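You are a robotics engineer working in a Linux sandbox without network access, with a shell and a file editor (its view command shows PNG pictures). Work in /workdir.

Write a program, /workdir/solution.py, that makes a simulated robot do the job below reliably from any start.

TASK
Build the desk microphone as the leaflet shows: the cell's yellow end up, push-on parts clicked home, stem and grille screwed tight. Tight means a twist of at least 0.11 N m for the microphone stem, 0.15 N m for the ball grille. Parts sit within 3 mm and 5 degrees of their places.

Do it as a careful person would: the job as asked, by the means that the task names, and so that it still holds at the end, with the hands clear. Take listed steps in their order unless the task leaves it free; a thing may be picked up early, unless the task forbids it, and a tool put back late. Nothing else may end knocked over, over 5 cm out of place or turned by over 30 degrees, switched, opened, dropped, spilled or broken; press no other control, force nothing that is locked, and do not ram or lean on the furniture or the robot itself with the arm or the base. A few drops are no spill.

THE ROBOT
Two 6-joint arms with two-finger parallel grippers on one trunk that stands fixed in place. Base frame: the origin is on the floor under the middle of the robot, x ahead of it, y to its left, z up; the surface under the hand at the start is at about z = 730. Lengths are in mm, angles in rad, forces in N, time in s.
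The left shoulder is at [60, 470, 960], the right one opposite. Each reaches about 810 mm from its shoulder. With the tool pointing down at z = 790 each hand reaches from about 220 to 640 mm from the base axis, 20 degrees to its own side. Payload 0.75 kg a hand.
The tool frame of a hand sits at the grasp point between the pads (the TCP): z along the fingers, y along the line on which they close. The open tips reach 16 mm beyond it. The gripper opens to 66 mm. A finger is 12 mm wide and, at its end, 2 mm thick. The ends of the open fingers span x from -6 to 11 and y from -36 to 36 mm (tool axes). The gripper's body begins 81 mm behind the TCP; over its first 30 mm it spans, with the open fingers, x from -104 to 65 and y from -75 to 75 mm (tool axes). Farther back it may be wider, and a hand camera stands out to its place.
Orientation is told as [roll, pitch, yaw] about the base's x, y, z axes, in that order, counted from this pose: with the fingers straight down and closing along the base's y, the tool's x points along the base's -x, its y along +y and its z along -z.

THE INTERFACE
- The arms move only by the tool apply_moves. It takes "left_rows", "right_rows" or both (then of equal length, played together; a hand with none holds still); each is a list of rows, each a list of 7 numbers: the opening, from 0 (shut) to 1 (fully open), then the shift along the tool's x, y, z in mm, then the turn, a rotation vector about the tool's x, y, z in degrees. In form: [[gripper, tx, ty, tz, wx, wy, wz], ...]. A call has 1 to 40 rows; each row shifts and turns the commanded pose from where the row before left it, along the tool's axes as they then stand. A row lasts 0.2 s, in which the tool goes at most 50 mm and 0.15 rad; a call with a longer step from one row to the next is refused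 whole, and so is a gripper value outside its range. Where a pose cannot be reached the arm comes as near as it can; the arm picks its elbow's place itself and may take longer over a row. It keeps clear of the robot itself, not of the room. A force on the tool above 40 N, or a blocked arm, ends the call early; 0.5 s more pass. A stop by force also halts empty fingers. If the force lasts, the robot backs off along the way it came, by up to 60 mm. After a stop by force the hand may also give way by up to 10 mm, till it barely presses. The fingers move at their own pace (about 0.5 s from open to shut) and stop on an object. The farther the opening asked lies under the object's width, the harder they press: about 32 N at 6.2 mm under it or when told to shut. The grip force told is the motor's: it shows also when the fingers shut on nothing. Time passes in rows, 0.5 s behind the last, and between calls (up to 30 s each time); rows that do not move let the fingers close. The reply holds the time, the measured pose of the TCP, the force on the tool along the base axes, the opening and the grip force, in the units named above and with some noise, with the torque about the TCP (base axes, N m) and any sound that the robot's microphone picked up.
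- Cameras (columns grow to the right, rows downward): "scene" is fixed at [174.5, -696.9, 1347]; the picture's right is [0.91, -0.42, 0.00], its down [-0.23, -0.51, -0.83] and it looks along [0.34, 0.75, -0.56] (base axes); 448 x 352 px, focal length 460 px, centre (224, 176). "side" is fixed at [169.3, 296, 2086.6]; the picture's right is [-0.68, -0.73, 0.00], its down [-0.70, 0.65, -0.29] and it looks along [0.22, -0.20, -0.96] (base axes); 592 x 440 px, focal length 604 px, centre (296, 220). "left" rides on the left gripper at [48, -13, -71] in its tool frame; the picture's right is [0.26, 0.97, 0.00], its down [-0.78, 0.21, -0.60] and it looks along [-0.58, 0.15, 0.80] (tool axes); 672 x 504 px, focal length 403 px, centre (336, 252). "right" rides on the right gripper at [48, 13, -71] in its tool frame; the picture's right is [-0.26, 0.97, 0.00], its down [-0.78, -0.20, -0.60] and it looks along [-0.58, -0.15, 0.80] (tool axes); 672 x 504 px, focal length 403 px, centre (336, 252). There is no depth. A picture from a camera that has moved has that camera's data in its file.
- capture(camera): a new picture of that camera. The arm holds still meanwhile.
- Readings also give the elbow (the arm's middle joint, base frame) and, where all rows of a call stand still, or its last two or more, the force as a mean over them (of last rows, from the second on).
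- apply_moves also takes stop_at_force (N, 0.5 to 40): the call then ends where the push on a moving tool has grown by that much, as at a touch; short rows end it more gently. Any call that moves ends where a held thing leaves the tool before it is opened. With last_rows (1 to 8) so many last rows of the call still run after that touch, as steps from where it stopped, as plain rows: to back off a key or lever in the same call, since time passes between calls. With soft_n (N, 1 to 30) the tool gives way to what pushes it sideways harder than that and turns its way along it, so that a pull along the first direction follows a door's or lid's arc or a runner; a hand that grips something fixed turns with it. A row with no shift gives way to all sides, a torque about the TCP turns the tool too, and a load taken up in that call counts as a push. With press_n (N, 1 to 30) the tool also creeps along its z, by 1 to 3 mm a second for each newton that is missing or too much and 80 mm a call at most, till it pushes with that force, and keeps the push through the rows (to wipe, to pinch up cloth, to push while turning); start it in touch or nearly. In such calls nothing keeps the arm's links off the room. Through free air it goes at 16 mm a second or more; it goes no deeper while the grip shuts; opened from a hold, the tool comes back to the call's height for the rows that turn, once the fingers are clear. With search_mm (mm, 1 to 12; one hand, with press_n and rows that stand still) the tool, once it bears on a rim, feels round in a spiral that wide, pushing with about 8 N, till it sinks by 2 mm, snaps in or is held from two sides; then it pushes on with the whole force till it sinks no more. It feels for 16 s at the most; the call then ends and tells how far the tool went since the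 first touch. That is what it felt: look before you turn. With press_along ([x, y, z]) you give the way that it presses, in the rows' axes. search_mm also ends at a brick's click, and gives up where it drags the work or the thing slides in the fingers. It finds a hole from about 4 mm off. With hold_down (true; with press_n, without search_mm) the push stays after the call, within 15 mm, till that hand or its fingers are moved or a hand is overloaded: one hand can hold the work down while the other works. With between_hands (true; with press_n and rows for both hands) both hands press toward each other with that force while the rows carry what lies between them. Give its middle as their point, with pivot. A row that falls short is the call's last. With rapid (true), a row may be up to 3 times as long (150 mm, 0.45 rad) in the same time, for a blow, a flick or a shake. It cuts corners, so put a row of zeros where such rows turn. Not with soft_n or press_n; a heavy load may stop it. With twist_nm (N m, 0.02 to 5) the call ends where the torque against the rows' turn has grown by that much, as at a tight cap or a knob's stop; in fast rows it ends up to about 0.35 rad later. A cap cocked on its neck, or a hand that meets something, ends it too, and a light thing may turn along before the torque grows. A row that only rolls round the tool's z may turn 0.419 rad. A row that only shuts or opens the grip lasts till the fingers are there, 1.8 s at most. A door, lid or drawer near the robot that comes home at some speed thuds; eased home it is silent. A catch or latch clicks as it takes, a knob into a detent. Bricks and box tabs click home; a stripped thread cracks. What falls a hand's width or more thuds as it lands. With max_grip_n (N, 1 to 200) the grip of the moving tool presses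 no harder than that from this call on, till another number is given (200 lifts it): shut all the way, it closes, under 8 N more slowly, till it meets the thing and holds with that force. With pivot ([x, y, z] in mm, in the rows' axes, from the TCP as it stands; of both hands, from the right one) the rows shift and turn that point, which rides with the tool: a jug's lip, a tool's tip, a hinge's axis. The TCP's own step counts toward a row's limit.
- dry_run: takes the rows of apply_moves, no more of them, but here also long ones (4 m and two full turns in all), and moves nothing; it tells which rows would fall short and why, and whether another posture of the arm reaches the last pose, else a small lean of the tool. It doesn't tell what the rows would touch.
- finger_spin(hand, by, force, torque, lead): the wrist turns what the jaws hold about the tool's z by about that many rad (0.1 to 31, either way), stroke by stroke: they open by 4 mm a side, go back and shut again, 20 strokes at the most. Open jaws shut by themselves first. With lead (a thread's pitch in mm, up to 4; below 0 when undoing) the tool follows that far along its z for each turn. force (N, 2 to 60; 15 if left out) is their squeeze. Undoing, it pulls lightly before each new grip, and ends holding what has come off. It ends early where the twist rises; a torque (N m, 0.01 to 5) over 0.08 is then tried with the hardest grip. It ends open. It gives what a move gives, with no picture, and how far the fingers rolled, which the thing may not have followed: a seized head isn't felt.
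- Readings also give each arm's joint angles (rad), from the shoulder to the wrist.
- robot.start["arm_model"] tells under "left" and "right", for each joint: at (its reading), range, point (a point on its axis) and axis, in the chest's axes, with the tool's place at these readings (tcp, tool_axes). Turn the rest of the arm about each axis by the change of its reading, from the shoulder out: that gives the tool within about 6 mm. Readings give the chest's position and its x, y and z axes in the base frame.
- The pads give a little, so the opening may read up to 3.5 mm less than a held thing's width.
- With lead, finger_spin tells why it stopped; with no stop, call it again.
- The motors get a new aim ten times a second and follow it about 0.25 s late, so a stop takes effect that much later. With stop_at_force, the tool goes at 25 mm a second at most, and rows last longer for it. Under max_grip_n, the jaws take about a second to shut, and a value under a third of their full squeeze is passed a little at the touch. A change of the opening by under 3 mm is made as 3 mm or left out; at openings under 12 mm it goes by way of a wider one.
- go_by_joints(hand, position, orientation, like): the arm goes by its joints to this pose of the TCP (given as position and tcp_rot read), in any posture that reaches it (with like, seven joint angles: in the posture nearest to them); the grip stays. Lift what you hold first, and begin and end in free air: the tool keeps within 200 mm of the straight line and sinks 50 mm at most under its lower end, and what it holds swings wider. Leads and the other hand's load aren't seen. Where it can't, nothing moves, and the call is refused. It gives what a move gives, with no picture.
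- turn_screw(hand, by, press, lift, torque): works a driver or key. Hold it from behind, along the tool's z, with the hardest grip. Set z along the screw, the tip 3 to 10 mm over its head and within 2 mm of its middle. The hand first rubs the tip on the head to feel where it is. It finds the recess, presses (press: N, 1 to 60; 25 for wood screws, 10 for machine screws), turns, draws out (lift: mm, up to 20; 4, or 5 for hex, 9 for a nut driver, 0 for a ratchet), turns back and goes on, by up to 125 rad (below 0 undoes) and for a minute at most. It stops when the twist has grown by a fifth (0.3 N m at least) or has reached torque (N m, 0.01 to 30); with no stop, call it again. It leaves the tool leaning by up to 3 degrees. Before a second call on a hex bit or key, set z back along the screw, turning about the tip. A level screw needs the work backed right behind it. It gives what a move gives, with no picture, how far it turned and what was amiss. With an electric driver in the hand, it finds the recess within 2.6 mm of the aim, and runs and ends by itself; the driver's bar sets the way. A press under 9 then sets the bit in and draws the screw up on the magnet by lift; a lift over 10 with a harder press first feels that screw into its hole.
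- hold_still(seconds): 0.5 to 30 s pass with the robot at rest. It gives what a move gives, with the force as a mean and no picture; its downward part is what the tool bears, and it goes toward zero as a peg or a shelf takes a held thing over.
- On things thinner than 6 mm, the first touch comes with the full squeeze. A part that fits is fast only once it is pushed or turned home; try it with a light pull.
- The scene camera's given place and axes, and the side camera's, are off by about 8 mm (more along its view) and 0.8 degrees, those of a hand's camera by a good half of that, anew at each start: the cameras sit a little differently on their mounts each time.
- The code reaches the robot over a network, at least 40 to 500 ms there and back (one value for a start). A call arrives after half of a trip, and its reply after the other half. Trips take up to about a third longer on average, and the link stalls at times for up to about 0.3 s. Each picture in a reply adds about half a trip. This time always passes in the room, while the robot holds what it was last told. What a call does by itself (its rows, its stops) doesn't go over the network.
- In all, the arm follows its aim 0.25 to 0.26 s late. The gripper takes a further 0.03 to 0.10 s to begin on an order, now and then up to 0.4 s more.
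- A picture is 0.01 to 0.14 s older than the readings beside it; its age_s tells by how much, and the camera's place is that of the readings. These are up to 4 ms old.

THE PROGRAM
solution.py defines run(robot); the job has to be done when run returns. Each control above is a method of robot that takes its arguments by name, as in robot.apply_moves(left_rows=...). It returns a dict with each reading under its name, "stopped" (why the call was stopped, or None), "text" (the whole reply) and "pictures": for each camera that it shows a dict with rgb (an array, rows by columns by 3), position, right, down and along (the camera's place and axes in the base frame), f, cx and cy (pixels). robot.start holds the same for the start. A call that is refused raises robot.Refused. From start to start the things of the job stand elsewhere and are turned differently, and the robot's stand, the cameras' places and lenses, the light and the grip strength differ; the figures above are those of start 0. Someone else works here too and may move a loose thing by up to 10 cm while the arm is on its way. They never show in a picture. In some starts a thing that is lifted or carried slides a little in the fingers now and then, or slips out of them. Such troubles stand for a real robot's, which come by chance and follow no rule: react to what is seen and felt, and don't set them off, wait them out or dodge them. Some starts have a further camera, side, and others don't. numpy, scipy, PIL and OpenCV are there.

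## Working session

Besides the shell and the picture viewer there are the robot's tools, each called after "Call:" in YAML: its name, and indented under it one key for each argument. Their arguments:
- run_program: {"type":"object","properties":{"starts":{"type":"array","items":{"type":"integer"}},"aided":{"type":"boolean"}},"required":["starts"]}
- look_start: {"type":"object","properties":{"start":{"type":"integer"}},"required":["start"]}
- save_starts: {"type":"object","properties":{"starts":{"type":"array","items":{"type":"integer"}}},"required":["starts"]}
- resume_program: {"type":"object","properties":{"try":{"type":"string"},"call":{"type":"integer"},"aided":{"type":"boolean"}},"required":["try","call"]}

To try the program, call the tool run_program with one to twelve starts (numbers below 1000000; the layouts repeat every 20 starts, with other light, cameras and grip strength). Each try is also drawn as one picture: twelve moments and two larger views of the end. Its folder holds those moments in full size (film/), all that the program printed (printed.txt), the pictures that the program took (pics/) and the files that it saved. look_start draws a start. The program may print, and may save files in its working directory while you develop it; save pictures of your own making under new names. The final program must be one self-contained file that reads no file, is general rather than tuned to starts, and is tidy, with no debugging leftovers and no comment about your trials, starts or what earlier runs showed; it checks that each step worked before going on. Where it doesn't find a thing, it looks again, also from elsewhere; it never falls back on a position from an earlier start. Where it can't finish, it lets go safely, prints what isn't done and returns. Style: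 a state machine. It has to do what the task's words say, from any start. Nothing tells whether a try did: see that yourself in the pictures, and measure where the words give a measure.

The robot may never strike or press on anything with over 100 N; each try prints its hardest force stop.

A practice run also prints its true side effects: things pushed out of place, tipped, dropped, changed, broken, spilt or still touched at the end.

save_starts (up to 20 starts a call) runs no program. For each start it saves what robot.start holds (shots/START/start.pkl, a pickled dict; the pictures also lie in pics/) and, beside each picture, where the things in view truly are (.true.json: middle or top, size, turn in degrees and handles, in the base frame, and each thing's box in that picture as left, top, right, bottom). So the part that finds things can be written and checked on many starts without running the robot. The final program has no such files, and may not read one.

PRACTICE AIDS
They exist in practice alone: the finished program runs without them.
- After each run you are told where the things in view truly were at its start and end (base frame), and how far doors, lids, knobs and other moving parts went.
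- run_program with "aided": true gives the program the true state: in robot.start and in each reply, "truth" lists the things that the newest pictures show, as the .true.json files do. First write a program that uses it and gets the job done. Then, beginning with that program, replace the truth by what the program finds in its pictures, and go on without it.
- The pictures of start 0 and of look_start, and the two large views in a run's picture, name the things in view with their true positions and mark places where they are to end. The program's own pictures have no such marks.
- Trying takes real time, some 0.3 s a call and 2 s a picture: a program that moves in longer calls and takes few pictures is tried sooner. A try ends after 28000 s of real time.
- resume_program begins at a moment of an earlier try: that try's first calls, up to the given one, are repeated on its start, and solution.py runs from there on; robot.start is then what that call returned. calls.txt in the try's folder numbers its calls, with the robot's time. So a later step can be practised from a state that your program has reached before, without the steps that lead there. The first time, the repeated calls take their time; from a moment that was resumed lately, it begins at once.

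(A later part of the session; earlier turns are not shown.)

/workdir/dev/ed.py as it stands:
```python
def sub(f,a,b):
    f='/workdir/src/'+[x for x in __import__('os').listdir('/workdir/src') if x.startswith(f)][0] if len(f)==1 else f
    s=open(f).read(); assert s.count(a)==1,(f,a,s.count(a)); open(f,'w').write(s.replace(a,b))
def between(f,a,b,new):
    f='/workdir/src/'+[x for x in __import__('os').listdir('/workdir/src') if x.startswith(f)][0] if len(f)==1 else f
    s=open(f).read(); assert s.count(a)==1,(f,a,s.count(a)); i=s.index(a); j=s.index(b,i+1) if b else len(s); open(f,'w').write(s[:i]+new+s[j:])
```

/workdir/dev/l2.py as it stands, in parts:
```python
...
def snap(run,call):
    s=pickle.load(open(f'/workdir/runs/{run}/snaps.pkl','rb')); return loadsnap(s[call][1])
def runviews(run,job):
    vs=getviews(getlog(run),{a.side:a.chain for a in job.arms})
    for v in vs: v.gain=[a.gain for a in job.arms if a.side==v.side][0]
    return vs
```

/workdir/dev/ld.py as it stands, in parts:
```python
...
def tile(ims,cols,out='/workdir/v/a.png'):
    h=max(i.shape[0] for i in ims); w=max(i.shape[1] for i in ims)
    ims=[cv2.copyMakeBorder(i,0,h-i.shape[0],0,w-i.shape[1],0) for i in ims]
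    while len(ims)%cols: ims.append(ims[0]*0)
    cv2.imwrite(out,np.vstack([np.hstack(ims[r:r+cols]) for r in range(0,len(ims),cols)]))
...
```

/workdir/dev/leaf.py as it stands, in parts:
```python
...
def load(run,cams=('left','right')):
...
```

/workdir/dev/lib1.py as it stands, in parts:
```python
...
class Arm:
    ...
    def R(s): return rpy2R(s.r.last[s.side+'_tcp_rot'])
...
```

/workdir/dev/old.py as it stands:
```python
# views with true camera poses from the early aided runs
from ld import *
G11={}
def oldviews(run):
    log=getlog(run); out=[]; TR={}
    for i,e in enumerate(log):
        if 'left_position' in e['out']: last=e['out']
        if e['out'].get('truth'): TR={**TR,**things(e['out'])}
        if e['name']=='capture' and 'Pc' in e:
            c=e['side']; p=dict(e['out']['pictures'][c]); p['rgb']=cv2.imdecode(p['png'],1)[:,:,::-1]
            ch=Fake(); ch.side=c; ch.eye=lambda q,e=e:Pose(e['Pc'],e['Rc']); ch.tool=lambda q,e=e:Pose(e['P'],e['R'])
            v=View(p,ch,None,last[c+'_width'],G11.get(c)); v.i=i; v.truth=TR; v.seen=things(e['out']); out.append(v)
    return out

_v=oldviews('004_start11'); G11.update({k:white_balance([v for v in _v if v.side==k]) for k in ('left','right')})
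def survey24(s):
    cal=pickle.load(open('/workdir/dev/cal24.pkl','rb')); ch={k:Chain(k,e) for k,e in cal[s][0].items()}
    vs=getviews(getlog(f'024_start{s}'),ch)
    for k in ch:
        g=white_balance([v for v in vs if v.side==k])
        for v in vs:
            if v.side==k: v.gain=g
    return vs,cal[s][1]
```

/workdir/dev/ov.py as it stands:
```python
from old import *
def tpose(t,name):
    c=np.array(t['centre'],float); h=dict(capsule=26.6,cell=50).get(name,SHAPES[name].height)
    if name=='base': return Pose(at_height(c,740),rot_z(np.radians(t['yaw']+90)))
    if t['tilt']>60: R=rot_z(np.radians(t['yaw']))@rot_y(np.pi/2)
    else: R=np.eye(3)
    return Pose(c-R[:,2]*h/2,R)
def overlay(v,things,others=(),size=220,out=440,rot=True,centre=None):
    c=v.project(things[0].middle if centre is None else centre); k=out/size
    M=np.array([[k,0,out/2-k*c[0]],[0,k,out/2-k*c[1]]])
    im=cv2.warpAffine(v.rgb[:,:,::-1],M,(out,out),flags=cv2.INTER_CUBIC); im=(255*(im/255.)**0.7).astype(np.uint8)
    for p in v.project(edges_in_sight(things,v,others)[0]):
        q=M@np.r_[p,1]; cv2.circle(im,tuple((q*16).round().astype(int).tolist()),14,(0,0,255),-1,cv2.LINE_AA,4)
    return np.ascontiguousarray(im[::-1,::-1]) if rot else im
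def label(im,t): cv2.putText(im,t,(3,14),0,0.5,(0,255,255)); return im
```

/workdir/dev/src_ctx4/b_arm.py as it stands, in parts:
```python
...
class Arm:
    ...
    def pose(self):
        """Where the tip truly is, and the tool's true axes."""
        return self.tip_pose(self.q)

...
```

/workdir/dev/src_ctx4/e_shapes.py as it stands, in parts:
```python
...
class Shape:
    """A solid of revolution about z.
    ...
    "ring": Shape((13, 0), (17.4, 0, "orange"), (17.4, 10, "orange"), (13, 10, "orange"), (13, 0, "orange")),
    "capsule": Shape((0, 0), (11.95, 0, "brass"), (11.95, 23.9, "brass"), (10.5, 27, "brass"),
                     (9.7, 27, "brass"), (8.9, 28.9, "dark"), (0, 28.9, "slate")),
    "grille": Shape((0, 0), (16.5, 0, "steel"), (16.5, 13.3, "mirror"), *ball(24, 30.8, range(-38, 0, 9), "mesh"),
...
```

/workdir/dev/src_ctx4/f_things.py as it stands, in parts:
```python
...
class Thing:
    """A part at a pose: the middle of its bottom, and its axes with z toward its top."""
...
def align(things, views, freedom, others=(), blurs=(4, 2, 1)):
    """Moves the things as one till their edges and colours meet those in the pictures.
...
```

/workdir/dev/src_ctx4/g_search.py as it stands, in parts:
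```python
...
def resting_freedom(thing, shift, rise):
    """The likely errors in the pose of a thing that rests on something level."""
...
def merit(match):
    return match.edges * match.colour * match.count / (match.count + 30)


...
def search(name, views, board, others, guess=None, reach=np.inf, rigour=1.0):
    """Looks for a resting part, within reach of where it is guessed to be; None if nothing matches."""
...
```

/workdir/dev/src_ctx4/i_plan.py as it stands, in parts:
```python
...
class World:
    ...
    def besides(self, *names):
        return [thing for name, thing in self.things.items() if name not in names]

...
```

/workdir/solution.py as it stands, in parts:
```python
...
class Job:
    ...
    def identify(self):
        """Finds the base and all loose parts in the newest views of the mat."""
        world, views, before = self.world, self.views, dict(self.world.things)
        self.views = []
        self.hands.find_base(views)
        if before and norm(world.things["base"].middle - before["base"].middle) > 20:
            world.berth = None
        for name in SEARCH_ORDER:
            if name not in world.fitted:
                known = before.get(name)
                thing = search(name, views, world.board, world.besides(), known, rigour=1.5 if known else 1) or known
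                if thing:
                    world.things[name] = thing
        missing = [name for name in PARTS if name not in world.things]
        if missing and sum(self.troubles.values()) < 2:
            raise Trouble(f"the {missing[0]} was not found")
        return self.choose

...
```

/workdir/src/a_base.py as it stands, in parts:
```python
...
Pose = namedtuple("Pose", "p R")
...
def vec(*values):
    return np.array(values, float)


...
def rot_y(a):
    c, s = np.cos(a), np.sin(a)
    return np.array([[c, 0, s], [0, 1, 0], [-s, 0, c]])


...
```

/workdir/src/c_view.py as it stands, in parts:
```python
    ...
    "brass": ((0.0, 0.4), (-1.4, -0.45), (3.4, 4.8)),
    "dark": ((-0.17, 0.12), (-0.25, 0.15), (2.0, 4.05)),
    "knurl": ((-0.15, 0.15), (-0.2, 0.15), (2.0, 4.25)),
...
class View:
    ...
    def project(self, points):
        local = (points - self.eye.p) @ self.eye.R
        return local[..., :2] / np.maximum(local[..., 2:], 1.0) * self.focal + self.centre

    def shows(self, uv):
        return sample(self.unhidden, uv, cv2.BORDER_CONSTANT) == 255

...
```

```bash
cd /workdir; dev/sum.sh 043; grep -n "capsule" runs/043_start79/dbg.txt | sed -n 1,80p | cut -c1-220
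```

```text
--- 043_start48
| cap@60: F [80 dropped on purpose] R SV F D | @144: drag | cap@173: F O C | knob@216: F [238 dropped on purpose] R SV F D F O C | stem@356: F D F D F O S C | barrel@522: F D F O C | cell@618: F [639 dropped on purpose] R SV F O C | ring@717: F [737 dropped on purpose] R SV F O C | capsule@822: F [844 dropped on purpose] R SV F D F D F O C P C | grille@1036: F [1059 dropped on purpose] R SV F F F F F F F D F O S C finish t=2172 n=1333
   END cap:z+0 knob:z+0 stem:z+0 barrel:z+0,xy+0+1 cell:z+0 ring:z+0 capsule:z+0 grille:z+0,xy+0+1
--- 043_start63
| cap@60: F [88 dropped on purpose] R SV F D | knob@152: F [174 dropped on purpose] R SV F D | @238: drag | cap@269: F O C | knob@310: F O C | stem@362: F D F F O S C | barrel@507: F D F O C | cell@592: F [612 dropped on purpose] R SV F O C | ring@689: F [709 dropped on purpose] R SV F O O C | capsule@820: F [843 dropped on purpose] R SV F [887 the right arm was stopped: stopped in row 3 (right hand): the held thing left the tool; the commanded pose is now the measured one] R SV F D F O C P C ST C | grille@1066: F [1071 the grille is not where it was seen] R SV F [1119 dropped on purpose] R SV F F [1152 there is no way to take the grille] R SV F [1180 there is no way to take the grille] R SV F F [1213 there is no way to take the grille] R SV [1241 the grille was not found] R SV F D F F O S C ST C finish t=2483 n=1517
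   END cap:z+0 knob:z+0 stem:z+0 barrel:z+0,xy+0+0,t1 cell:z+1,t1 ring:z+1,t1 capsule:z+0,t1 grille:z+0,xy+0+1,t1
--- 043_start74
| @60: drag | cap@93: F [120 dropped on purpose] R SV F O C | knob@196: F [218 dropped on purpose] R SV F O O C | stem@327: F F D F [386 the left arm was stopped: stopped in row 3 (left hand): the held thing left the tool; the commanded pose is now the measured one] R SV F O S C | barrel@508: F D F O C | cell@599: F [625 dropped on purpose] R SV F D F O C | ring@746: F [766 dropped on purpose] R SV F O O C | capsule@882: F [902 dropped on purpose] R SV F D F O [988 the right arm was stopped: stopped in row 4 (right hand): the held thing left the tool; the commanded pose is now the measured one] R SV F O C P C | grille@1099: F [1118 dropped on purpose] R SV F D F O S C ST C finish t=2438 n=1369
   END cap:z+0 knob:z+0 stem:z+0 barrel:z+0,xy+0+0 cell:z+0 ring:z+0 capsule:z+0 grille:z+0,xy+0+1
--- 043_start79
| cell@60: F [80 dropped on purpose] R SV F D | @144: drag | cap@176: F [198 dropped on purpose] R SV F D F D F O C | knob@341: F [364 dropped on purpose] R SV F D F D F O O O C | stem@570: F D F [623 the left arm was stopped: stopped in row 3 (left hand): the held thing left the tool; the commanded pose is now the measured one] R SV F O S C | barrel@746: F D F [796 the left arm was stopped: stopped in row 3 (left hand): the held thing left the tool; the commanded pose is now the measured one] R SV F O C | cell@878: F O C | ring@924: F [945 dropped on purpose] R SV F O C | capsule@1026: F [1047 dropped on purpose] R SV [1075 the capsule was not found] R SV [1103 the capsule was not found] R SV [1131 the capsule was not found] R SV [1159 the capsule was not found] R SV [1187 the capsule was not found] R SV [1215 the capsule was not found] R SV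 [1243 the capsule was not found] R SV [1271 the capsule was not found] R SV [1299 the capsule was not found]
   END cap:z+0 knob:z+0 stem:z+0 barrel:z+0,xy+0+0 cell:z+0 ring:z+0 capsule:z-165,t180 grille:z-154,xy+212-289
11:  60   search capsule [ 402.  -402.5  753.9] ax [0. 0. 1.] e0.52 c0.59 n187 m0.26 true [ 405. -404.  753.] tilt 0 yaw 150.0 (3.5s)
38: 107   search capsule [ 402.2 -402.6  753.2] ax [0. 0. 1.] e0.50 c0.64 n273 m0.29 true [ 405. -404.  753.] tilt 0 yaw 150.0 (3.4s)
85: 225   search capsule [ 401.8 -402.5  754.6] ax [0. 0. 1.] e0.52 c0.65 n229 m0.30 true [ 405. -404.  753.] tilt 0 yaw 150.0 (3.5s)
160: 391   search capsule [ 401.7 -402.5  754.8] ax [0. 0. 1.] e0.56 c0.64 n255 m0.32 true [ 405. -404.  753.] tilt 0 yaw 150.0 (3.8s)
265: 651   search capsule [ 402.  -402.7  753.8] ax [0. 0. 1.] e0.51 c0.61 n188 m0.27 true [ 405. -404.  753.] tilt 0 yaw 150.0 (3.2s)
360: 824   search capsule [ 402.1 -402.5  754. ] ax [0. 0. 1.] e0.50 c0.64 n272 m0.29 true [ 405. -404.  753.] tilt 0 yaw 150.0 (3.5s)
424: 973   search capsule [ 402.  -402.5  754.2] ax [0. 0. 1.] e0.52 c0.65 n232 m0.30 true [ 405. -404.  753.] tilt 0 yaw 150.0 (3.7s)
448:1026 == fetch capsule t=1444
449:1026   plan capsule right cost 0.3 lean 20 open 40 q [ 0.21  0.6   1.8  -0.04  1.06 -0.07] 
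450:1031   search capsule [ 402.2 -402.2  755.4] ax [0. 0. 1.] e0.57 c0.74 n315 m0.38 true [ 405. -404.  753.] tilt 0 yaw 150.0 
452:1042   shut r capsule at [ 403.  -402.   755.6] F[ 3.4  0.1 -0.9] w22.9 grip 33.0 
453:1043   align(hand) x1 capsule [ 2.6 -0.1 11. ] ax [ 0.343  0.006 -0.939] moved [-1.1 -0.1 -0.2] e0.57 c0.50 n215 m0.25 true [-0.6 -2.7 11.6] 
454:1043   align(hand) x1 capsule [ 1.7 -0.9 13.5] ax [ 0.331  0.    -0.943] moved [-2.  -0.9  2.2] e0.45 c0.57 n211 m0.22 true [-0.6 -2.7 11.6] 
455:1044 == carry capsule t=1465
456:1045   DROP capsule 15
458:1047 == recover capsule t=1470
459:1051 == survey capsule t=1474
460:1075 == identify capsule t=1510
466:1075   search capsule NONE 0.1697341567111482 true [ 374. -412.  753.] tilt 180 yaw 60.0 (4.1s)
467:1075 == choose capsule t=1510
468:1075   !! TROUBLE the capsule was not found @ choose
469:1075 == recover capsule t=1510
470:1079 == survey capsule t=1530
471:1103 == identify capsule t=1565
477:1103   search capsule NONE 0.11514038580706759 true [ 374. -412.  753.] tilt 180 yaw 60.0 (3.8s)
478:1103 == choose capsule t=1565
479:1103   !! TROUBLE the capsule was not found @ choose
480:1103 == recover capsule t=1565
481:1107 == survey capsule t=1586
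482:1131 == identify capsule t=1620
488:1131   search capsule NONE 0.13074746196547427 true [ 374. -412.  753.] tilt 180 yaw 60.0 (4.2s)
489:1131 == choose capsule t=1620
490:1131   !! TROUBLE the capsule was not found @ choose
491:1131 == recover capsule t=1620
492:1135 == survey capsule t=1641
493:1159 == identify capsule t=1676
499:1159   search capsule NONE 0.11705478188900134 true [ 374. -412.  753.] tilt 180 yaw 60.0 (3.7s)
500:1159 == choose capsule t=1676
501:1159   !! TROUBLE the capsule was not found @ choose
502:1159 == recover capsule t=1676
503:1163 == survey capsule t=1695
504:1187 == identify capsule t=1729
510:1187   search capsule NONE 0.164007049367447 true [ 374. -412.  753.] tilt 180 yaw 60.0 (4.1s)
511:1187 == choose capsule t=1729
512:1187   !! TROUBLE the capsule was not found @ choose
513:1187 == recover capsule t=1729
514:1191 == survey capsule t=1749
515:1215 == identify capsule t=1783
521:1215   search capsule NONE 0.13498789381611379 true [ 374. -412.  753.] tilt 180 yaw 60.0 (3.7s)
522:1215 == choose capsule t=1783
523:1215   !! TROUBLE the capsule was not found @ choose
524:1215 == recover capsule t=1783
525:1219 == survey capsule t=1803
526:1243 == identify capsule t=1836
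532:1243   search capsule NONE 0.1261688587965164 true [ 374. -412.  753.] tilt 180 yaw 60.0 (3.7s)
533:1243 == choose capsule t=1836
534:1243   !! TROUBLE the capsule was not found @ choose
535:1243 == recover capsule t=1836
536:1247 == survey capsule t=1858
537:1271 == identify capsule t=1892
543:1271   search capsule NONE 0.1261476852618886 true [ 374. -412.  753.] tilt 180 yaw 60.0 (3.8s)
544:1271 == choose capsule t=1892
545:1271   !! TROUBLE the capsule was not found @ choose
546:1271 == recover capsule t=1892
547:1275 == survey capsule t=1911
548:1299 == identify capsule t=1946
554:1299   search capsule NONE 0.17071925607765948 true [ 374. -412.  753.] tilt 180 yaw 60.0 (4.0s)
555:1299 == choose capsule t=1946
556:1299   !! TROUBLE the capsule was not found @ choose
564:1309 END capsule true [ 374. -412.  753.] tilt 180 yaw 60.0
```

```bash
cd /workdir; cat dev/l2.py; cat /tmp/g3.py
```

```text
import os; os.environ["OMP_NUM_THREADS"]="1"; os.environ["OPENBLAS_NUM_THREADS"]="1"
exec(open('/workdir/dev/ld.py').read()); exec(open('/workdir/dev/trace.py').read().split("class DBG")[0])
exec(open('/workdir/dev/ov.py').read().replace('from old import *',''))
def snap(run,call):
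    s=pickle.load(open(f'/workdir/runs/{run}/snaps.pkl','rb')); return loadsnap(s[call][1])
def runviews(run,job):
    vs=getviews(getlog(run),{a.side:a.chain for a in job.arms})
    for v in vs: v.gain=[a.gain for a in job.arms if a.side==v.side][0]
    return vs
exec(open('/workdir/dev/l2.py').read())
import sys,re
for n in sys.argv[1:]:
  res=[]
  for c in loadsnap(open(f'/workdir/dev/close_{n}.pkl','rb').read()):
    for v in c['views']: v.fields={}
    t=search(n,c['views'],c['board'],c['others'],c['guess'],70)
    m=re.search(r'search \w+ \[([^\]]*)\] ax \[([^\]]*)\]',c['line'])
    old=(vec(*map(float,m[1].split())),vec(*map(float,m[2].split()))) if m else None
    if t is None: 
        print(n,c['run'],c['a'],'NONE',old,c['true'],norm(c['guess'].middle-c['true']).round()); continue
    ok=(abs(t.pose.R[2,2])>0.9)==(c['tilt']<45 or c['tilt']>135) and norm(t.middle-c['true'])<12
    res.append(merit(align([t],c['views'],resting_freedom(t,.1,.1),c['others'],(1,))))
    if not ok or old is None or norm(old[0]-t.middle)>4.5: print(n,c['run'],c['a'],'ok' if ok else 'WRONG',t.middle,t.pose.R[:,2],'old',*(old or ()),'true',c['true'],c['tilt'])
    for v in c['views']: v.fields={}; v.__dict__.pop('tones',None)
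  print(n,'merit',np.array2string(np.percentile(res,[0,10,50,100]),precision=2))
```

```bash
cd /workdir; cat dev/ld.py dev/ov.py | head -80; cat > /tmp/h1.py <<'E'
exec(open('/workdir/dev/l2.py').read())
run='043_start79'
job=snap(run,1075) if 0 else None
s=pickle.load(open(f'/workdir/runs/{run}/snaps.pkl','rb')); print([k for k in s if k>1000])
job=snap(run,1051)
vs=runviews(run,job)
print(len(vs), vars(vs[-1]).keys())
E
python /tmp/h1.py
```

```text
import sys,glob,pickle,os,time
for f in sorted(glob.glob('/workdir/src/*.py')): exec(compile(open(f).read(),f,'exec'))
np.set_printoptions(suppress=True,linewidth=220,precision=2)
def things(o):
    t=o['truth']; t=t['things'] if isinstance(t,dict) else t
    return {a['name'].split()[-1]:a for a in t}
def getlog(run): return pickle.load(open(f'/workdir/runs/{run}/log.pkl','rb'))
class Fake: pass
def armat(o,side):
    l=Fake(); l.readings=o; return Arm(l,side)
def tile(ims,cols,out='/workdir/v/a.png'):
    h=max(i.shape[0] for i in ims); w=max(i.shape[1] for i in ims)
    ims=[cv2.copyMakeBorder(i,0,h-i.shape[0],0,w-i.shape[1],0) for i in ims]
    while len(ims)%cols: ims.append(ims[0]*0)
    cv2.imwrite(out,np.vstack([np.hstack(ims[r:r+cols]) for r in range(0,len(ims),cols)]))
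def getviews(log,chains=None):
    out=[]; TR={}
    for i,e in enumerate(log):
        if 'left_position' in e['out']: last=e['out']
        if e['out'].get('truth'): TR={**TR,**things(e['out'])}
        if e['name']=='capture':
            for c,p in e['out']['pictures'].items():
                p=dict(p); p['rgb']=cv2.imdecode(p['png'],1)[:,:,::-1]
                A=armat(last,c); A.link.call=lambda *a,**k:{'pictures':{c:p}}
                if chains: A.chain=chains[c]
                v=A.look(); v.i=i; v.truth=TR; v.seen=things(e['out']) if e['out'].get('truth') else {}; out.append(v)
    return out
def static_truth(s):
    import json
    T={}
    for f in glob.glob(f'/workdir/shots/{s%20}/pics/*.true.json'):
        for t in json.load(open(f))['things']: T[t['name'].split()[-1]]=t
    return T
from old import *
def tpose(t,name):
    c=np.array(t['centre'],float); h=dict(capsule=26.6,cell=50).get(name,SHAPES[name].height)
    if name=='base': return Pose(at_height(c,740),rot_z(np.radians(t['yaw']+90)))
    if t['tilt']>60: R=rot_z(np.radians(t['yaw']))@rot_y(np.pi/2)
    else: R=np.eye(3)
    return Pose(c-R[:,2]*h/2,R)
def overlay(v,things,others=(),size=220,out=440,rot=True,centre=None):
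    c=v.project(things[0].middle if centre is None else centre); k=out/size
    M=np.array([[k,0,out/2-k*c[0]],[0,k,out/2-k*c[1]]])
    im=cv2.warpAffine(v.rgb[:,:,::-1],M,(out,out),flags=cv2.INTER_CUBIC); im=(255*(im/255.)**0.7).astype(np.uint8)
    for p in v.project(edges_in_sight(things,v,others)[0]):
        q=M@np.r_[p,1]; cv2.circle(im,tuple((q*16).round().astype(int).tolist()),14,(0,0,255),-1,cv2.LINE_AA,4)
    return np.ascontiguousarray(im[::-1,::-1]) if rot else im
def label(im,t): cv2.putText(im,t,(3,14),0,0.5,(0,255,255)); return im
[1021, 1026, 1044, 1047, 1051, 1075, 1079, 1103, 1107, 1131, 1135, 1159, 1163, 1187, 1191, 1215, 1219, 1243, 1247, 1271, 1275, 1299]
276 dict_keys(['rgb', 'focal', 'centre', 'q', 'width', 'gain', 'fields', 'side', 'eye', 'tool', 'unhidden', 'i', 'truth', 'seen'])
```

```bash
cd /workdir; cat > /tmp/h1.py <<'E'
exec(open('/workdir/dev/l2.py').read())
run='043_start79'
job=snap(run,1075)
vs=[v for v in runviews(run,job) if 1051<v.i<=1131]
t=Thing('capsule',Pose(vec(372,-410.5,740+28.9),rot_y(np.pi)))
ims=[]
for v in vs:
    uv=v.project(t.middle)
    if v.shows(uv):
        t2=Thing('capsule',t.pose); m=align([t2],[v],resting_freedom(t2,2,1))
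        print(v.i,t2.middle,m,merit(m))
        im=overlay(v,[t2],size=80,out=300); ims.append(label(im,str(v.i)))
        c=v.project(t2.middle); k=300/80; M=np.array([[k,0,150-k*c[0]],[0,k,150-k*c[1]]])
        ims.append(np.ascontiguousarray(cv2.warpAffine(v.rgb[:,:,::-1],M,(300,300),flags=cv2.INTER_CUBIC)[::-1,::-1]))
tile(ims[:12],4)
E
python /tmp/h1.py
```

```text
Traceback (most recent call last):
  File "/tmp/h1.py", line 9, in <module>
    if v.shows(uv):
       ~~~~~~~^^^^
  File "/workdir/src/c_view.py", line 76, in shows
    return sample(self.unhidden, uv, cv2.BORDER_CONSTANT) == 255
           ~~~~~~^^^^^^^^^^^^^^^^^^^^^^^^^^^^^^^^^^^^^^^^
  File "/workdir/src/c_view.py", line 39, in sample
    return values.reshape(-1, *image.shape[2:])[:len(flat)].reshape(*uv.shape[:-1], *image.shape[2:])
           ~~~~~~~~~~~~~~~~~~~~~~~~~~~~~~~~~~~~~~~~~~~~~~~~~~~~~~~~^^^^^^^^^^^^^^^^^^^^^^^^^^^^^^^^^^
TypeError: reshape() takes exactly 1 argument (0 given)
```

View /workdir/v/a.png

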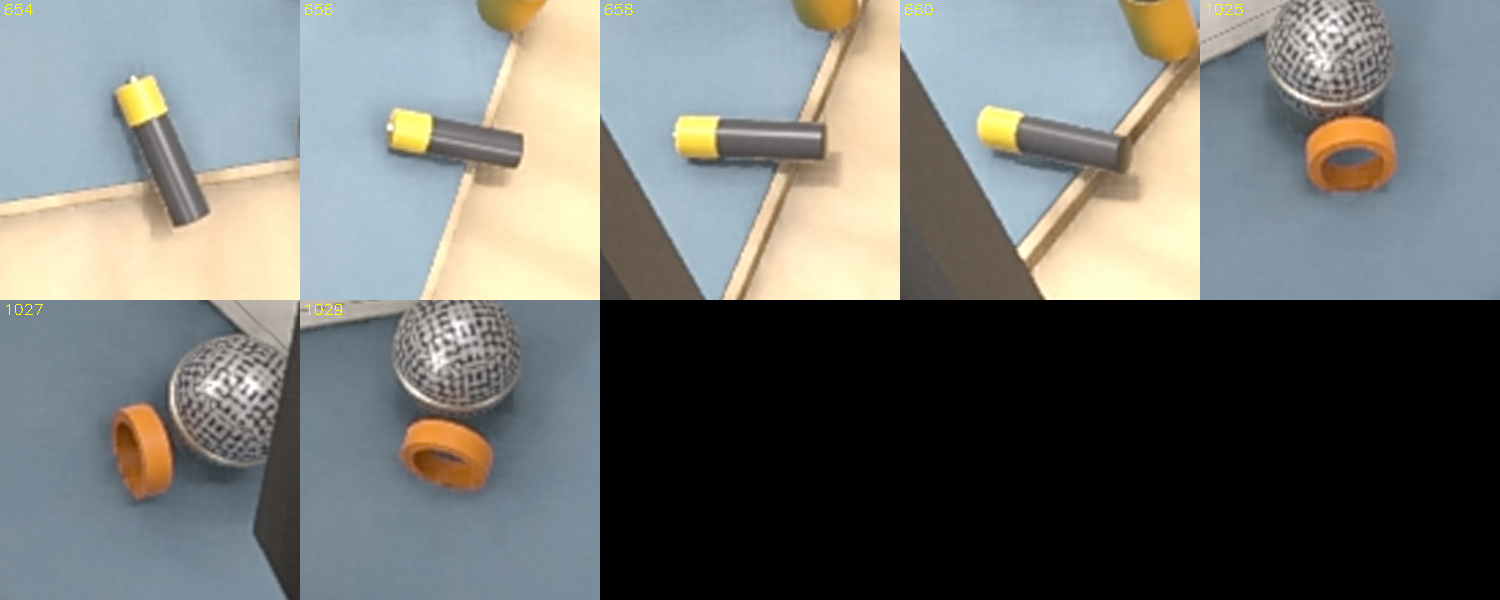

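```bash
cd /workdir; sed -i 's/if v.shows(uv):/if v.shows(uv[None])[0]:/' /tmp/h1.py; python /tmp/h1.py
```

```text
1067 [ 370.5 -410.3  754.1] Match(edges=np.float64(0.5328044729274423), colour=np.float64(0.547810918131629), count=39) 0.16497345206466393
1071 [ 370.9 -410.   754.2] Match(edges=np.float64(0.48719279186869174), colour=np.float64(0.48147304320831885), count=43) 0.13817148539174756
1073 [ 372.  -410.9  754.5] Match(edges=np.float64(0.4525911976746131), colour=np.float64(0.2548197490501396), count=45) 0.06919750524824822
1075 [ 371.2 -411.1  754.5] Match(edges=np.float64(0.44480744896689606), colour=np.float64(0.4632225543588974), count=42) 0.12019282491318112
1099 [ 370.4 -409.8  754. ] Match(edges=np.float64(0.51547912724379), colour=np.float64(0.4685348426730557), count=40) 0.13801138959109324
1101 [ 372.3 -410.8  754.5] Match(edges=np.float64(0.4947917780298413), colour=np.float64(0.2800463839082253), count=43) 0.08162027224199271
1103 [ 372.5 -410.5  754.7] Match(edges=np.float64(0.46399350941086354), colour=np.float64(0.1966378063621758), count=42) 0.053222555083156535
1127 [ 371.  -410.   754.3] Match(edges=np.float64(0.45587667862933845), colour=np.float64(0.5254675018098056), count=37) 0.13228791104104887
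1129 [ 372.  -410.5  754.6] Match(edges=np.float64(0.6250212213648815), colour=np.float64(0.0793624253185048), count=41) 0.028644101410212588
1131 [ 372.2 -410.6  754.5] Match(edges=np.float64(0.48116958063893644), colour=np.float64(0.2742624144385125), count=40) 0.07540956053737215
```

View /workdir/v/a.png

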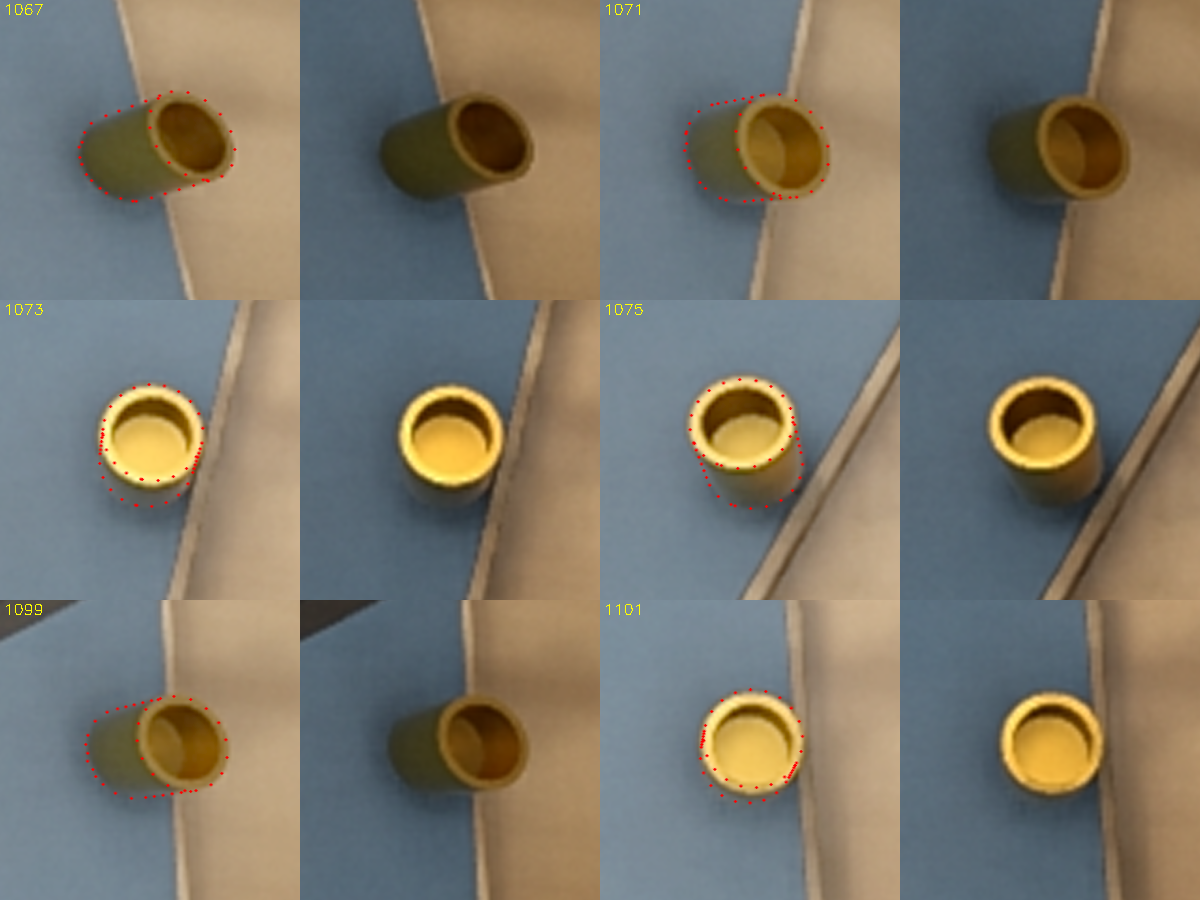

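```bash
cd /workdir; python - <<'E'
exec(open('/workdir/dev/ed.py').read())
sub('c','''    "dark": ((-0.17''','''    "gilt": ((0.0, 0.7), (-1.5, -0.35), (3.2, 5.6)),
    "dark": ((-0.17''')
sub('e','''Shape((0, 0), (11.95, 0, "brass"), (11.95, 23.9, "brass"), (10.5, 27, "brass"),
                     (9.7, 27, "brass"), (8.9, 28.9, "dark"), (0, 28.9, "slate")),''','''Shape((0, 1), (9.4, 1, "gilt"), (9.4, 0, "gilt"), (11.95, 0, "gilt"), (11.95, 23.9, "brass"),
                     (10.5, 27, "brass"), (9.7, 27, "brass"), (8.9, 28.9, "dark"), (0, 28.9, "slate")),''')
E
python /tmp/h1.py; cat > /tmp/h2.py <<'E'
exec(open('/workdir/dev/l2.py').read())
run='043_start79'
job=snap(run,1075); w=job.world
allv=runviews(run,job)
for a,b in ((1051,1075),(1079,1103),(1107,1131),(1135,1159)):
    vs=[v for v in allv if a<v.i<=b]
    t=search('capsule',vs,w.board,w.besides())
    print(a,t and (t.middle,t.pose.R[:,2],merit(align([t],vs,resting_freedom(t,.1,.1),w.besides(),(1,)))))
E
python /tmp/h2.py; python /tmp/g3.py capsule
```

```text
1067 [ 370.5 -410.5  754.3] Match(edges=np.float64(0.5956814797532751), colour=np.float64(0.9032121409958972), count=61) 0.360655290389595
1071 [ 371.  -410.4  754.5] Match(edges=np.float64(0.5114496821271367), colour=np.float64(0.7748157854274728), count=71) 0.27857256820437404
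1073 [ 371.3 -410.7  754.6] Match(edges=np.float64(0.4614826826429766), colour=np.float64(0.897132282421425), count=77) 0.2979331584398513
1075 [ 371.7 -410.8  753.9] Match(edges=np.float64(0.47056851381596587), colour=np.float64(0.8822469170365946), count=74) 0.29540061463537
1099 [ 370.7 -409.8  754.1] Match(edges=np.float64(0.5215311410395648), colour=np.float64(0.7290584076035147), count=68) 0.26383074589523003
1101 [ 371.6 -410.7  754.6] Match(edges=np.float64(0.48344069166430026), colour=np.float64(0.9329201313476053), count=75) 0.32215110969016875
1103 [ 371.7 -411.   754.7] Match(edges=np.float64(0.48720780300218985), colour=np.float64(0.8807930725295672), count=74) 0.30534197187244455
1127 [ 371.  -410.6  754.5] Match(edges=np.float64(0.49854349285536387), colour=np.float64(0.7571636351116219), count=65) 0.25827510752899785
1129 [ 371.9 -410.5  754.8] Match(edges=np.float64(0.48273844238695457), colour=np.float64(0.950456871498495), count=73) 0.3251845736731143
1131 [ 372.  -410.8  754.5] Match(edges=np.float64(0.4811400246094329), colour=np.float64(0.8810092296693395), count=70) 0.29672216171097043
1051 (array([ 371.3, -410.8,  754. ]), array([ 0.,  0., -1.]), np.float64(0.3732124829875284))
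1079 (array([ 371.6, -410.8,  753.9]), array([ 0.,  0., -1.]), np.float64(0.3541273554740891))
1107 (array([ 371.8, -410.7,  754.7]), array([ 0.,  0., -1.]), np.float64(0.33197763329469515))
1135 (array([ 371.3, -410.8,  755.1]), array([ 0.,  0., -1.]), np.float64(0.30044674594682996))
capsule merit [0.3  0.32 0.42 0.49]
```

```bash
cd /workdir; awk '$1>=1059 && $1<=1200' runs/043_start48/dbg.txt | grep -v "search \(barrel\|stem\|ring\|cap \|cell\|knob\|capsule\)" | cut -c1-200 | head -70; echo; awk '$1>=1119 && $1<=1330' runs/043_start63/dbg.txt | cut -c1-200 | grep -v "align x" | head -70
```

```text
1059   !! TROUBLE dropped on purpose @ 
1059 == recover grille t=1711
1063 == survey grille t=1715
1087 == identify grille t=1759
1087   align x8 base [290.1  77.9 751.7] ax [0. 0. 1.] moved [ 6.1 -2.1 -0.3] e0.51 c0.88 n1423 m0.44 true [286.  77. 758.] tilt 0 yaw -86.0 
1087   align x8 base [290.2  78.  751.6] ax [0. 0. 1.] moved [ 0.1  0.1 -0.1] e0.49 c0.88 n1425 m0.42 true [286.  77. 758.] tilt 0 yaw -86.0 
1087   align x8 base [290.2  77.9 751.7] ax [0. 0. 1.] moved [ 0.9 -0.6 -0.8] e0.51 c0.88 n1422 m0.44 true [286.  77. 758.] tilt 0 yaw -86.0 
1087   align x8 base [290.2  78.  751.6] ax [0. 0. 1.] moved [ 0.   0.1 -0.1] e0.49 c0.88 n1425 m0.42 true [286.  77. 758.] tilt 0 yaw -86.0 
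1087   search grille [ 594.6 -234.2  765.1] ax [0. 0. 1.] e0.30 c0.79 n118 m0.19 true [ 599. -235.  763.] tilt 90 yaw 73.0 (4.4s)
1087 == choose grille t=1759
1087 == fetch grille t=1759
1087   plan grille right cost 0.4 lean 25 open 66 q [ 0.29  0.86  1.24  0.5   0.84 -1.3 ] 
1092   search grille [ 599.9 -231.4  762.7] ax [-0.119 -0.933  0.338] e0.25 c0.78 n220 m0.17 true [ 599. -235.  763.] tilt 90 yaw 73.0 
1092 == choose grille t=1782
1092 == fetch grille t=1782
1092   plan grille right cost 0.5 lean 28 open 66 q [0.25 0.92 1.17 0.57 0.92 1.65] 
1097   search grille [ 601.  -235.8  762.3] ax [0. 0. 1.] e0.27 c0.88 n213 m0.21 true [ 599. -235.  763.] tilt 90 yaw 73.0 
1097 == choose grille t=1794
1097 == fetch grille t=1794
1097   plan grille right cost 0.4 lean 25 open 66 q [ 0.28  0.89  1.2   0.49  0.85 -1.3 ] 
1102   search grille [ 600.4 -231.6  762.2] ax [-0.295 -0.878  0.376] e0.26 c0.78 n213 m0.18 true [ 599. -235.  763.] tilt 90 yaw 73.0 
1102 == choose grille t=1806
1102 == fetch grille t=1806
1102   plan grille right cost 0.5 lean 19 open 66 q [0.32 0.89 1.17 0.34 0.88 2.03] 
1107   search grille [ 600.9 -235.9  763. ] ax [0. 0. 1.] e0.27 c0.89 n214 m0.21 true [ 599. -235.  763.] tilt 90 yaw 73.0 
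1107 == choose grille t=1818
1107 == fetch grille t=1818
1107   plan grille right cost 3.4 lean 25 open 66 q [ 0.28  0.88  1.2   0.49  0.86 -1.3 ] 
1112   search grille [ 601.  -230.7  761.5] ax [-0.276 -0.882  0.383] e0.25 c0.80 n214 m0.18 true [ 599. -235.  763.] tilt 90 yaw 73.0 
1112 == choose grille t=1830
1112 == fetch grille t=1830
1112   plan grille right cost 0.8 lean 40 open 66 q [0.21 0.87 1.38 0.95 0.73 1.43] 
1117   search grille [ 602.6 -236.9  762.5] ax [-0.901  0.389  0.193] e0.18 c0.88 n291 m0.14 true [ 599. -235.  763.] tilt 90 yaw 73.0 
1117 == choose grille t=1842
1117 == fetch grille t=1842
1117   plan grille right cost 0.7 lean 28 open 66 q [ 0.56  0.86  1.29 -0.57  0.76 -1.81] 
1123   search grille [ 602.5 -236.8  765.6] ax [-0.957  0.284  0.06 ] e0.34 c0.90 n304 m0.27 true [ 599. -235.  763.] tilt 90 yaw 73.0 
1133   lower r to [ 598.7 -235.7  765.9] miss [ 0.8 -0.5 -0.7] n8 trim [-6.2 -2.2 -8.5 11.9  5.4 -6.7] F[-3.4 -1.4 -2. ] w65.8 
1134   shut r grille at [ 599.4 -236.4  765.6] F[-4.4 -2.  -0.4] w44.2 grip 33.0 
1135   align(hand) x1 grille [ 5.   0.6 10.6] ax [-0.861 -0.011 -0.508] moved [-0.7  0.6  0.5] e0.48 c0.92 n191 m0.39 true [ 1.1  0.5 11. ] 
1135   align(hand) x1 grille [ 5.   0.6 10.6] ax [-0.862 -0.006 -0.507] moved [-0.7  0.6  0.5] e0.48 c0.92 n193 m0.39 true [ 1.1  0.5 11. ] 
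1136 == carry grille t=1877
1136   dest stand [268. -84. 777.] cost 3.9 slant -59 
1136 == set_down grille t=1877
1138   align(hand) x1 grille [ 5.1  0.7 10.4] ax [-0.862 -0.004 -0.506] moved [ 0.1  0.1 -0.1] e0.48 c0.84 n191 m0.35 true [ 2.6  2.6 14.6] 
1138   align(hand) x1 grille [ 5.   0.7 10.5] ax [-0.861 -0.009 -0.509] moved [-0.   0.1 -0.1] e0.47 c0.84 n186 m0.34 true [ 2.6  2.6 14.6] 
1144   lower r to [268.  -84.  779.9] miss [1.4 0.3 0.1] n6 trim [-1.1 -2.9 -1.2  1.9 -9.1  1.1] F[-1.7  0.4  0.6] w44.2 
1150   push r 4N miss [ 1.6 -0.9 11. ] n6 clicks 4 F[-1.9 -0.5  5.1] w44.2 
1153 == choose grille t=1900
1153 == fetch grille t=1900
1153   plan grille left cost 0.3 lean 25 open 66 q [ 1.09  0.86  1.22  0.44  0.83 -0.93] 
1159   search grille [274.1 -89.6 771.3] ax [0. 0. 1.] e0.45 c0.94 n174 m0.36 true [271. -92. 768.] tilt 0 yaw 100.0 
1167   lower l to [274.1 -89.6 775.3] miss [-0.5  0.7 -0.3] n6 trim [ -5.6  -2.7  16.3   2.2  -9.4 -13.3] F[-1.3  1.2  2.3] w66.0 
1168   shut l grille at [274.  -89.3 775. ] F[-1.6  1.5  3.1] w44.6 grip 32.8 
1169   align(hand) x1 grille [ 2.9 -0.7 12.8] ax [-0.405 -0.    -0.915] moved [ 1.  -0.7  0.6] e0.53 c0.84 n195 m0.39 true [-0.7 -2.6 16.7] 
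1169   align(hand) x1 grille [ 2.8 -0.7 12.9] ax [-0.403 -0.001 -0.915] moved [ 0.9 -0.7  0.7] e0.54 c0.84 n193 m0.39 true [-0.7 -2.6 16.7] 
1170 == carry grille t=1930
1170   dest seat [312.1  79.5 928.9] cost 0.0 slant -24 
1170 == offer grille t=1930
1174   align(hand) x1 grille [ 2.8 -0.6 12.9] ax [-0.402 -0.001 -0.916] moved [-0.   0.1  0.1] e0.60 c0.83 n386 m0.46 true [ 2.7 -3.9 15.9] 
1174   align(hand) x1 grille [ 2.9 -0.6 12.9] ax [-0.403 -0.002 -0.915] moved [-0.   0.1  0.1] e0.59 c0.82 n386 m0.45 true [ 2.7 -3.9 15.9] 
1174   align x4 base [290.2  78.  751.6] ax [0. 0. 1.] moved [0. 0. 0.] e0.00 c0.00 n0 m0.00 true [286.  77. 758.] tilt 0 yaw -86.0 
1174   align x4 barrel [312.4  79.5 868. ] ax [-0.016  0.002  1.   ] moved [0.2 0.1 0.9] e0.59 c0.86 n413 m0.48 true [308.  79. 868.] tilt 0 yaw 53.0 
1183   lower l to [311.3  79.7 936. ] miss [ 0.1 -0.2  0.2] n8 trim [-7.1  1.4  3.   5.7 -4.  -9.7] F[-0.1 -0.2  0.2] w44.6 

1119   !! TROUBLE dropped on purpose @ 
1119 == recover grille t=1792
1123 == survey grille t=1796
1147 == identify grille t=1838
1147   search grille [552.3 -98.4 761. ] ax [-0.915 -0.315  0.251] e0.19 c0.88 n273 m0.15 true [555. -95. 763.] tilt 90 yaw -44.0 (4.2s)
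1147 == choose grille t=1838
1147 == fetch grille t=1838
1147   plan grille right cost 1.0 lean 28 open 66 q [ 0.7   0.87  1.28 -0.31  0.54 -2.49] 
1152   search grille [549.3 -99.2 764.7] ax [-0.68  -0.71   0.181] e0.18 c0.92 n294 m0.15 true [555. -95. 763.] tilt 90 yaw -44.0 
1152 == choose grille t=1862
1152 == fetch grille t=1862
1152   plan grille NONE 
1152   !! TROUBLE there is no way to take the grille @ fetch
1152 == recover grille t=1862
1156 == survey grille t=1868
1180 == identify grille t=1912
1180   search grille [549.7 -98.  762.7] ax [-0.69  -0.691  0.214] e0.28 c0.88 n260 m0.22 true [555. -95. 763.] tilt 90 yaw -44.0 (4.5s)
1180 == choose grille t=1912
1180 == fetch grille t=1912
1180   plan grille NONE 
1180   !! TROUBLE there is no way to take the grille @ fetch
1180 == recover grille t=1912
1184 == survey grille t=1929
1208 == identify grille t=1969
1208   search grille [555.5 -95.7 761.3] ax [-0.863 -0.42   0.282] e0.17 c0.90 n242 m0.14 true [555. -95. 763.] tilt 90 yaw -44.0 (4.2s)
1208 == choose grille t=1969
1208 == fetch grille t=1969
1208   plan grille right cost 1.2 lean 28 open 66 q [ 0.68  0.87  1.27 -0.19  0.51 -2.71] 
1213   search grille [549.2 -98.9 764.8] ax [-0.696 -0.696  0.177] e0.19 c0.92 n299 m0.16 true [555. -95. 763.] tilt 90 yaw -44.0 
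1213 == choose grille t=1993
1213 == fetch grille t=1993
1213   plan grille NONE 
1213   !! TROUBLE there is no way to take the grille @ fetch
1213 == recover grille t=1993
1217 == survey grille t=1999
1241 == identify grille t=2044
1241   search grille NONE 0.08299965924812504 true [555. -95. 763.] tilt 90 yaw -44.0 (4.9s)
1241 == choose grille t=2044
1241   !! TROUBLE the grille was not found @ choose
1241 == recover grille t=2044
1245 == survey grille t=2061
1269 == identify grille t=2101
1269   search grille [549.2 -97.1 762.6] ax [-0.623 -0.748  0.228] e0.22 c0.88 n295 m0.17 true [555. -95. 763.] tilt 90 yaw -44.0 (4.4s)
1269 == choose grille t=2101
1269 == fetch grille t=2101
1269   plan grille right cost 1.3 lean 28 open 66 q [0.6  0.85 1.31 0.28 0.5  2.71] 
1274   search grille [549.  -99.2 765.2] ax [-0.692 -0.699  0.18 ] e0.19 c0.92 n296 m0.15 true [555. -95. 763.] tilt 90 yaw -44.0 
1286   lower r to [ 546.2 -102.   765.9] miss [-0.3  0.   0.4] n10 trim [-4.5  4.4 -4.2 11.2 -1.  13.7] F[-2.2 -1.4  1.5] w66.0 
1287   shut r grille at [ 546.7 -101.8  766.4] F[1.4 1.5 0.2] w44.4 grip 32.4 
1288   align(hand) x1 grille [ 6.9  0.4 12.2] ax [-0.798  0.011 -0.602] moved [1.5 0.4 0.8] e0.23 c0.86 n183 m0.17 true [11.8  1.4 17.6] 
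1288   align(hand) x1 grille [ 6.3  0.4 12.9] ax [-0.86   0.015 -0.51 ] moved [0.9 0.4 1.5] e0.45 c0.98 n182 m0.38 true [11.8  1.4 17.6] 
1289 == carry grille t=2142
1289   dest stand [ 376.  -120.   779.4] cost 3.7 slant -59 
1289 == set_down grille t=2142
1292   align(hand) x1 grille [ 6.4  0.3 12.8] ax [-0.859  0.024 -0.512] moved [ 0.1 -0.1 -0.2] e0.50 c0.86 n181 m0.36 true [ 7.6 -4.9 12.3] 
1292   align(hand) x1 grille [ 6.4  0.3 12.8] ax [-0.859  0.023 -0.512] moved [ 0.  -0.  -0.1] e0.49 c0.86 n186 m0.36 true [ 7.6 -4.9 12.3] 
1297   lower r to [ 376.  -120.   782.1] miss [ 2.3  0.7 -0.1] n5 trim [-1.7  1.2 -5.2 -5.2 -8.8  3.1] F[-0.7  0.2  0.7] w44.0 
1302   push r 4N miss [ 0.2 -0.1 10.8] n5 clicks 4 F[0.2 1.6 9.4] w44.0 
1305 == choose grille t=2168
1305 == fetch grille t=2168
1305   plan grille right cost 0.5 lean 25 open 66 q [ 1.01  0.61  1.71 -0.59  0.76  1.74] 
1310   search grille [ 385.4 -126.3  768.7] ax [0. 0. 1.] e0.35 c0.91 n258 m0.29 true [ 392. -124.  768.] tilt 0 yaw -50.0 
1310 == choose grille t=2180
1310 == fetch grille t=2180
1310   plan grille right cost 0.5 lean 25 open 66 q [ 0.99  0.67  1.6  -0.53  0.9   1.91] 
1315   search grille [ 385.  -125.7  769.8] ax [0. 0. 1.] e0.34 c0.91 n269 m0.27 true [ 392. -124.  768.] tilt 0 yaw -50.0 
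1328   lower r to [ 385.  -125.7  773.8] miss [ 0.2  0.4 -0.3] n11 trim [-0.2  0.5  3.4 -6.9 -3.  -1. ] F[-0.7 -1.5  1.7] w66.0 
1329   shut r grille at [ 385.7 -125.7  773.2] F[-1.  -3.   2.9] w44.4 grip 32.8 
1330   align(hand) x1 grille [ 3.1  0.4 12.2] ax [-0.408 -0.002 -0.913] moved [0.5 0.4 0.6] e0.56 c0.68 n183 m0.33 true [-1.4  5.1 15.9] 
1330   align(hand) x1 grille [ 1.3  0.4 14.2] ax [-0.493 -0.    -0.87 ] moved [-1.2  0.4  2.6] e0.43 c0.88 n184 m0.33 true [-1.4  5.1 15.9] 
```

```bash
cd /workdir; python - <<'E'
exec(open('/workdir/dev/ed.py').read())
sub('k','''                known = before.get(name)
                thing = search(name, views, world.board, world.besides(), known, rigour=1.5 if known else 1) or known
''','''                known = before.get(name)
                rigour = 1.5 if known else 1 if self.troubles[len(self.done)] < 3 else 0.7
                thing = search(name, views, world.board, world.besides(), known, rigour=rigour) or known
''')
E
cat src/*.py > solution.py; python -c "import solution"; awk 'length>120' solution.py; wc solution.py; md5sum solution.py
```

```text
 1916 11494 96844 solution.py
1ef405cf6b9758d99e6e6c885ceba198  solution.py
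```

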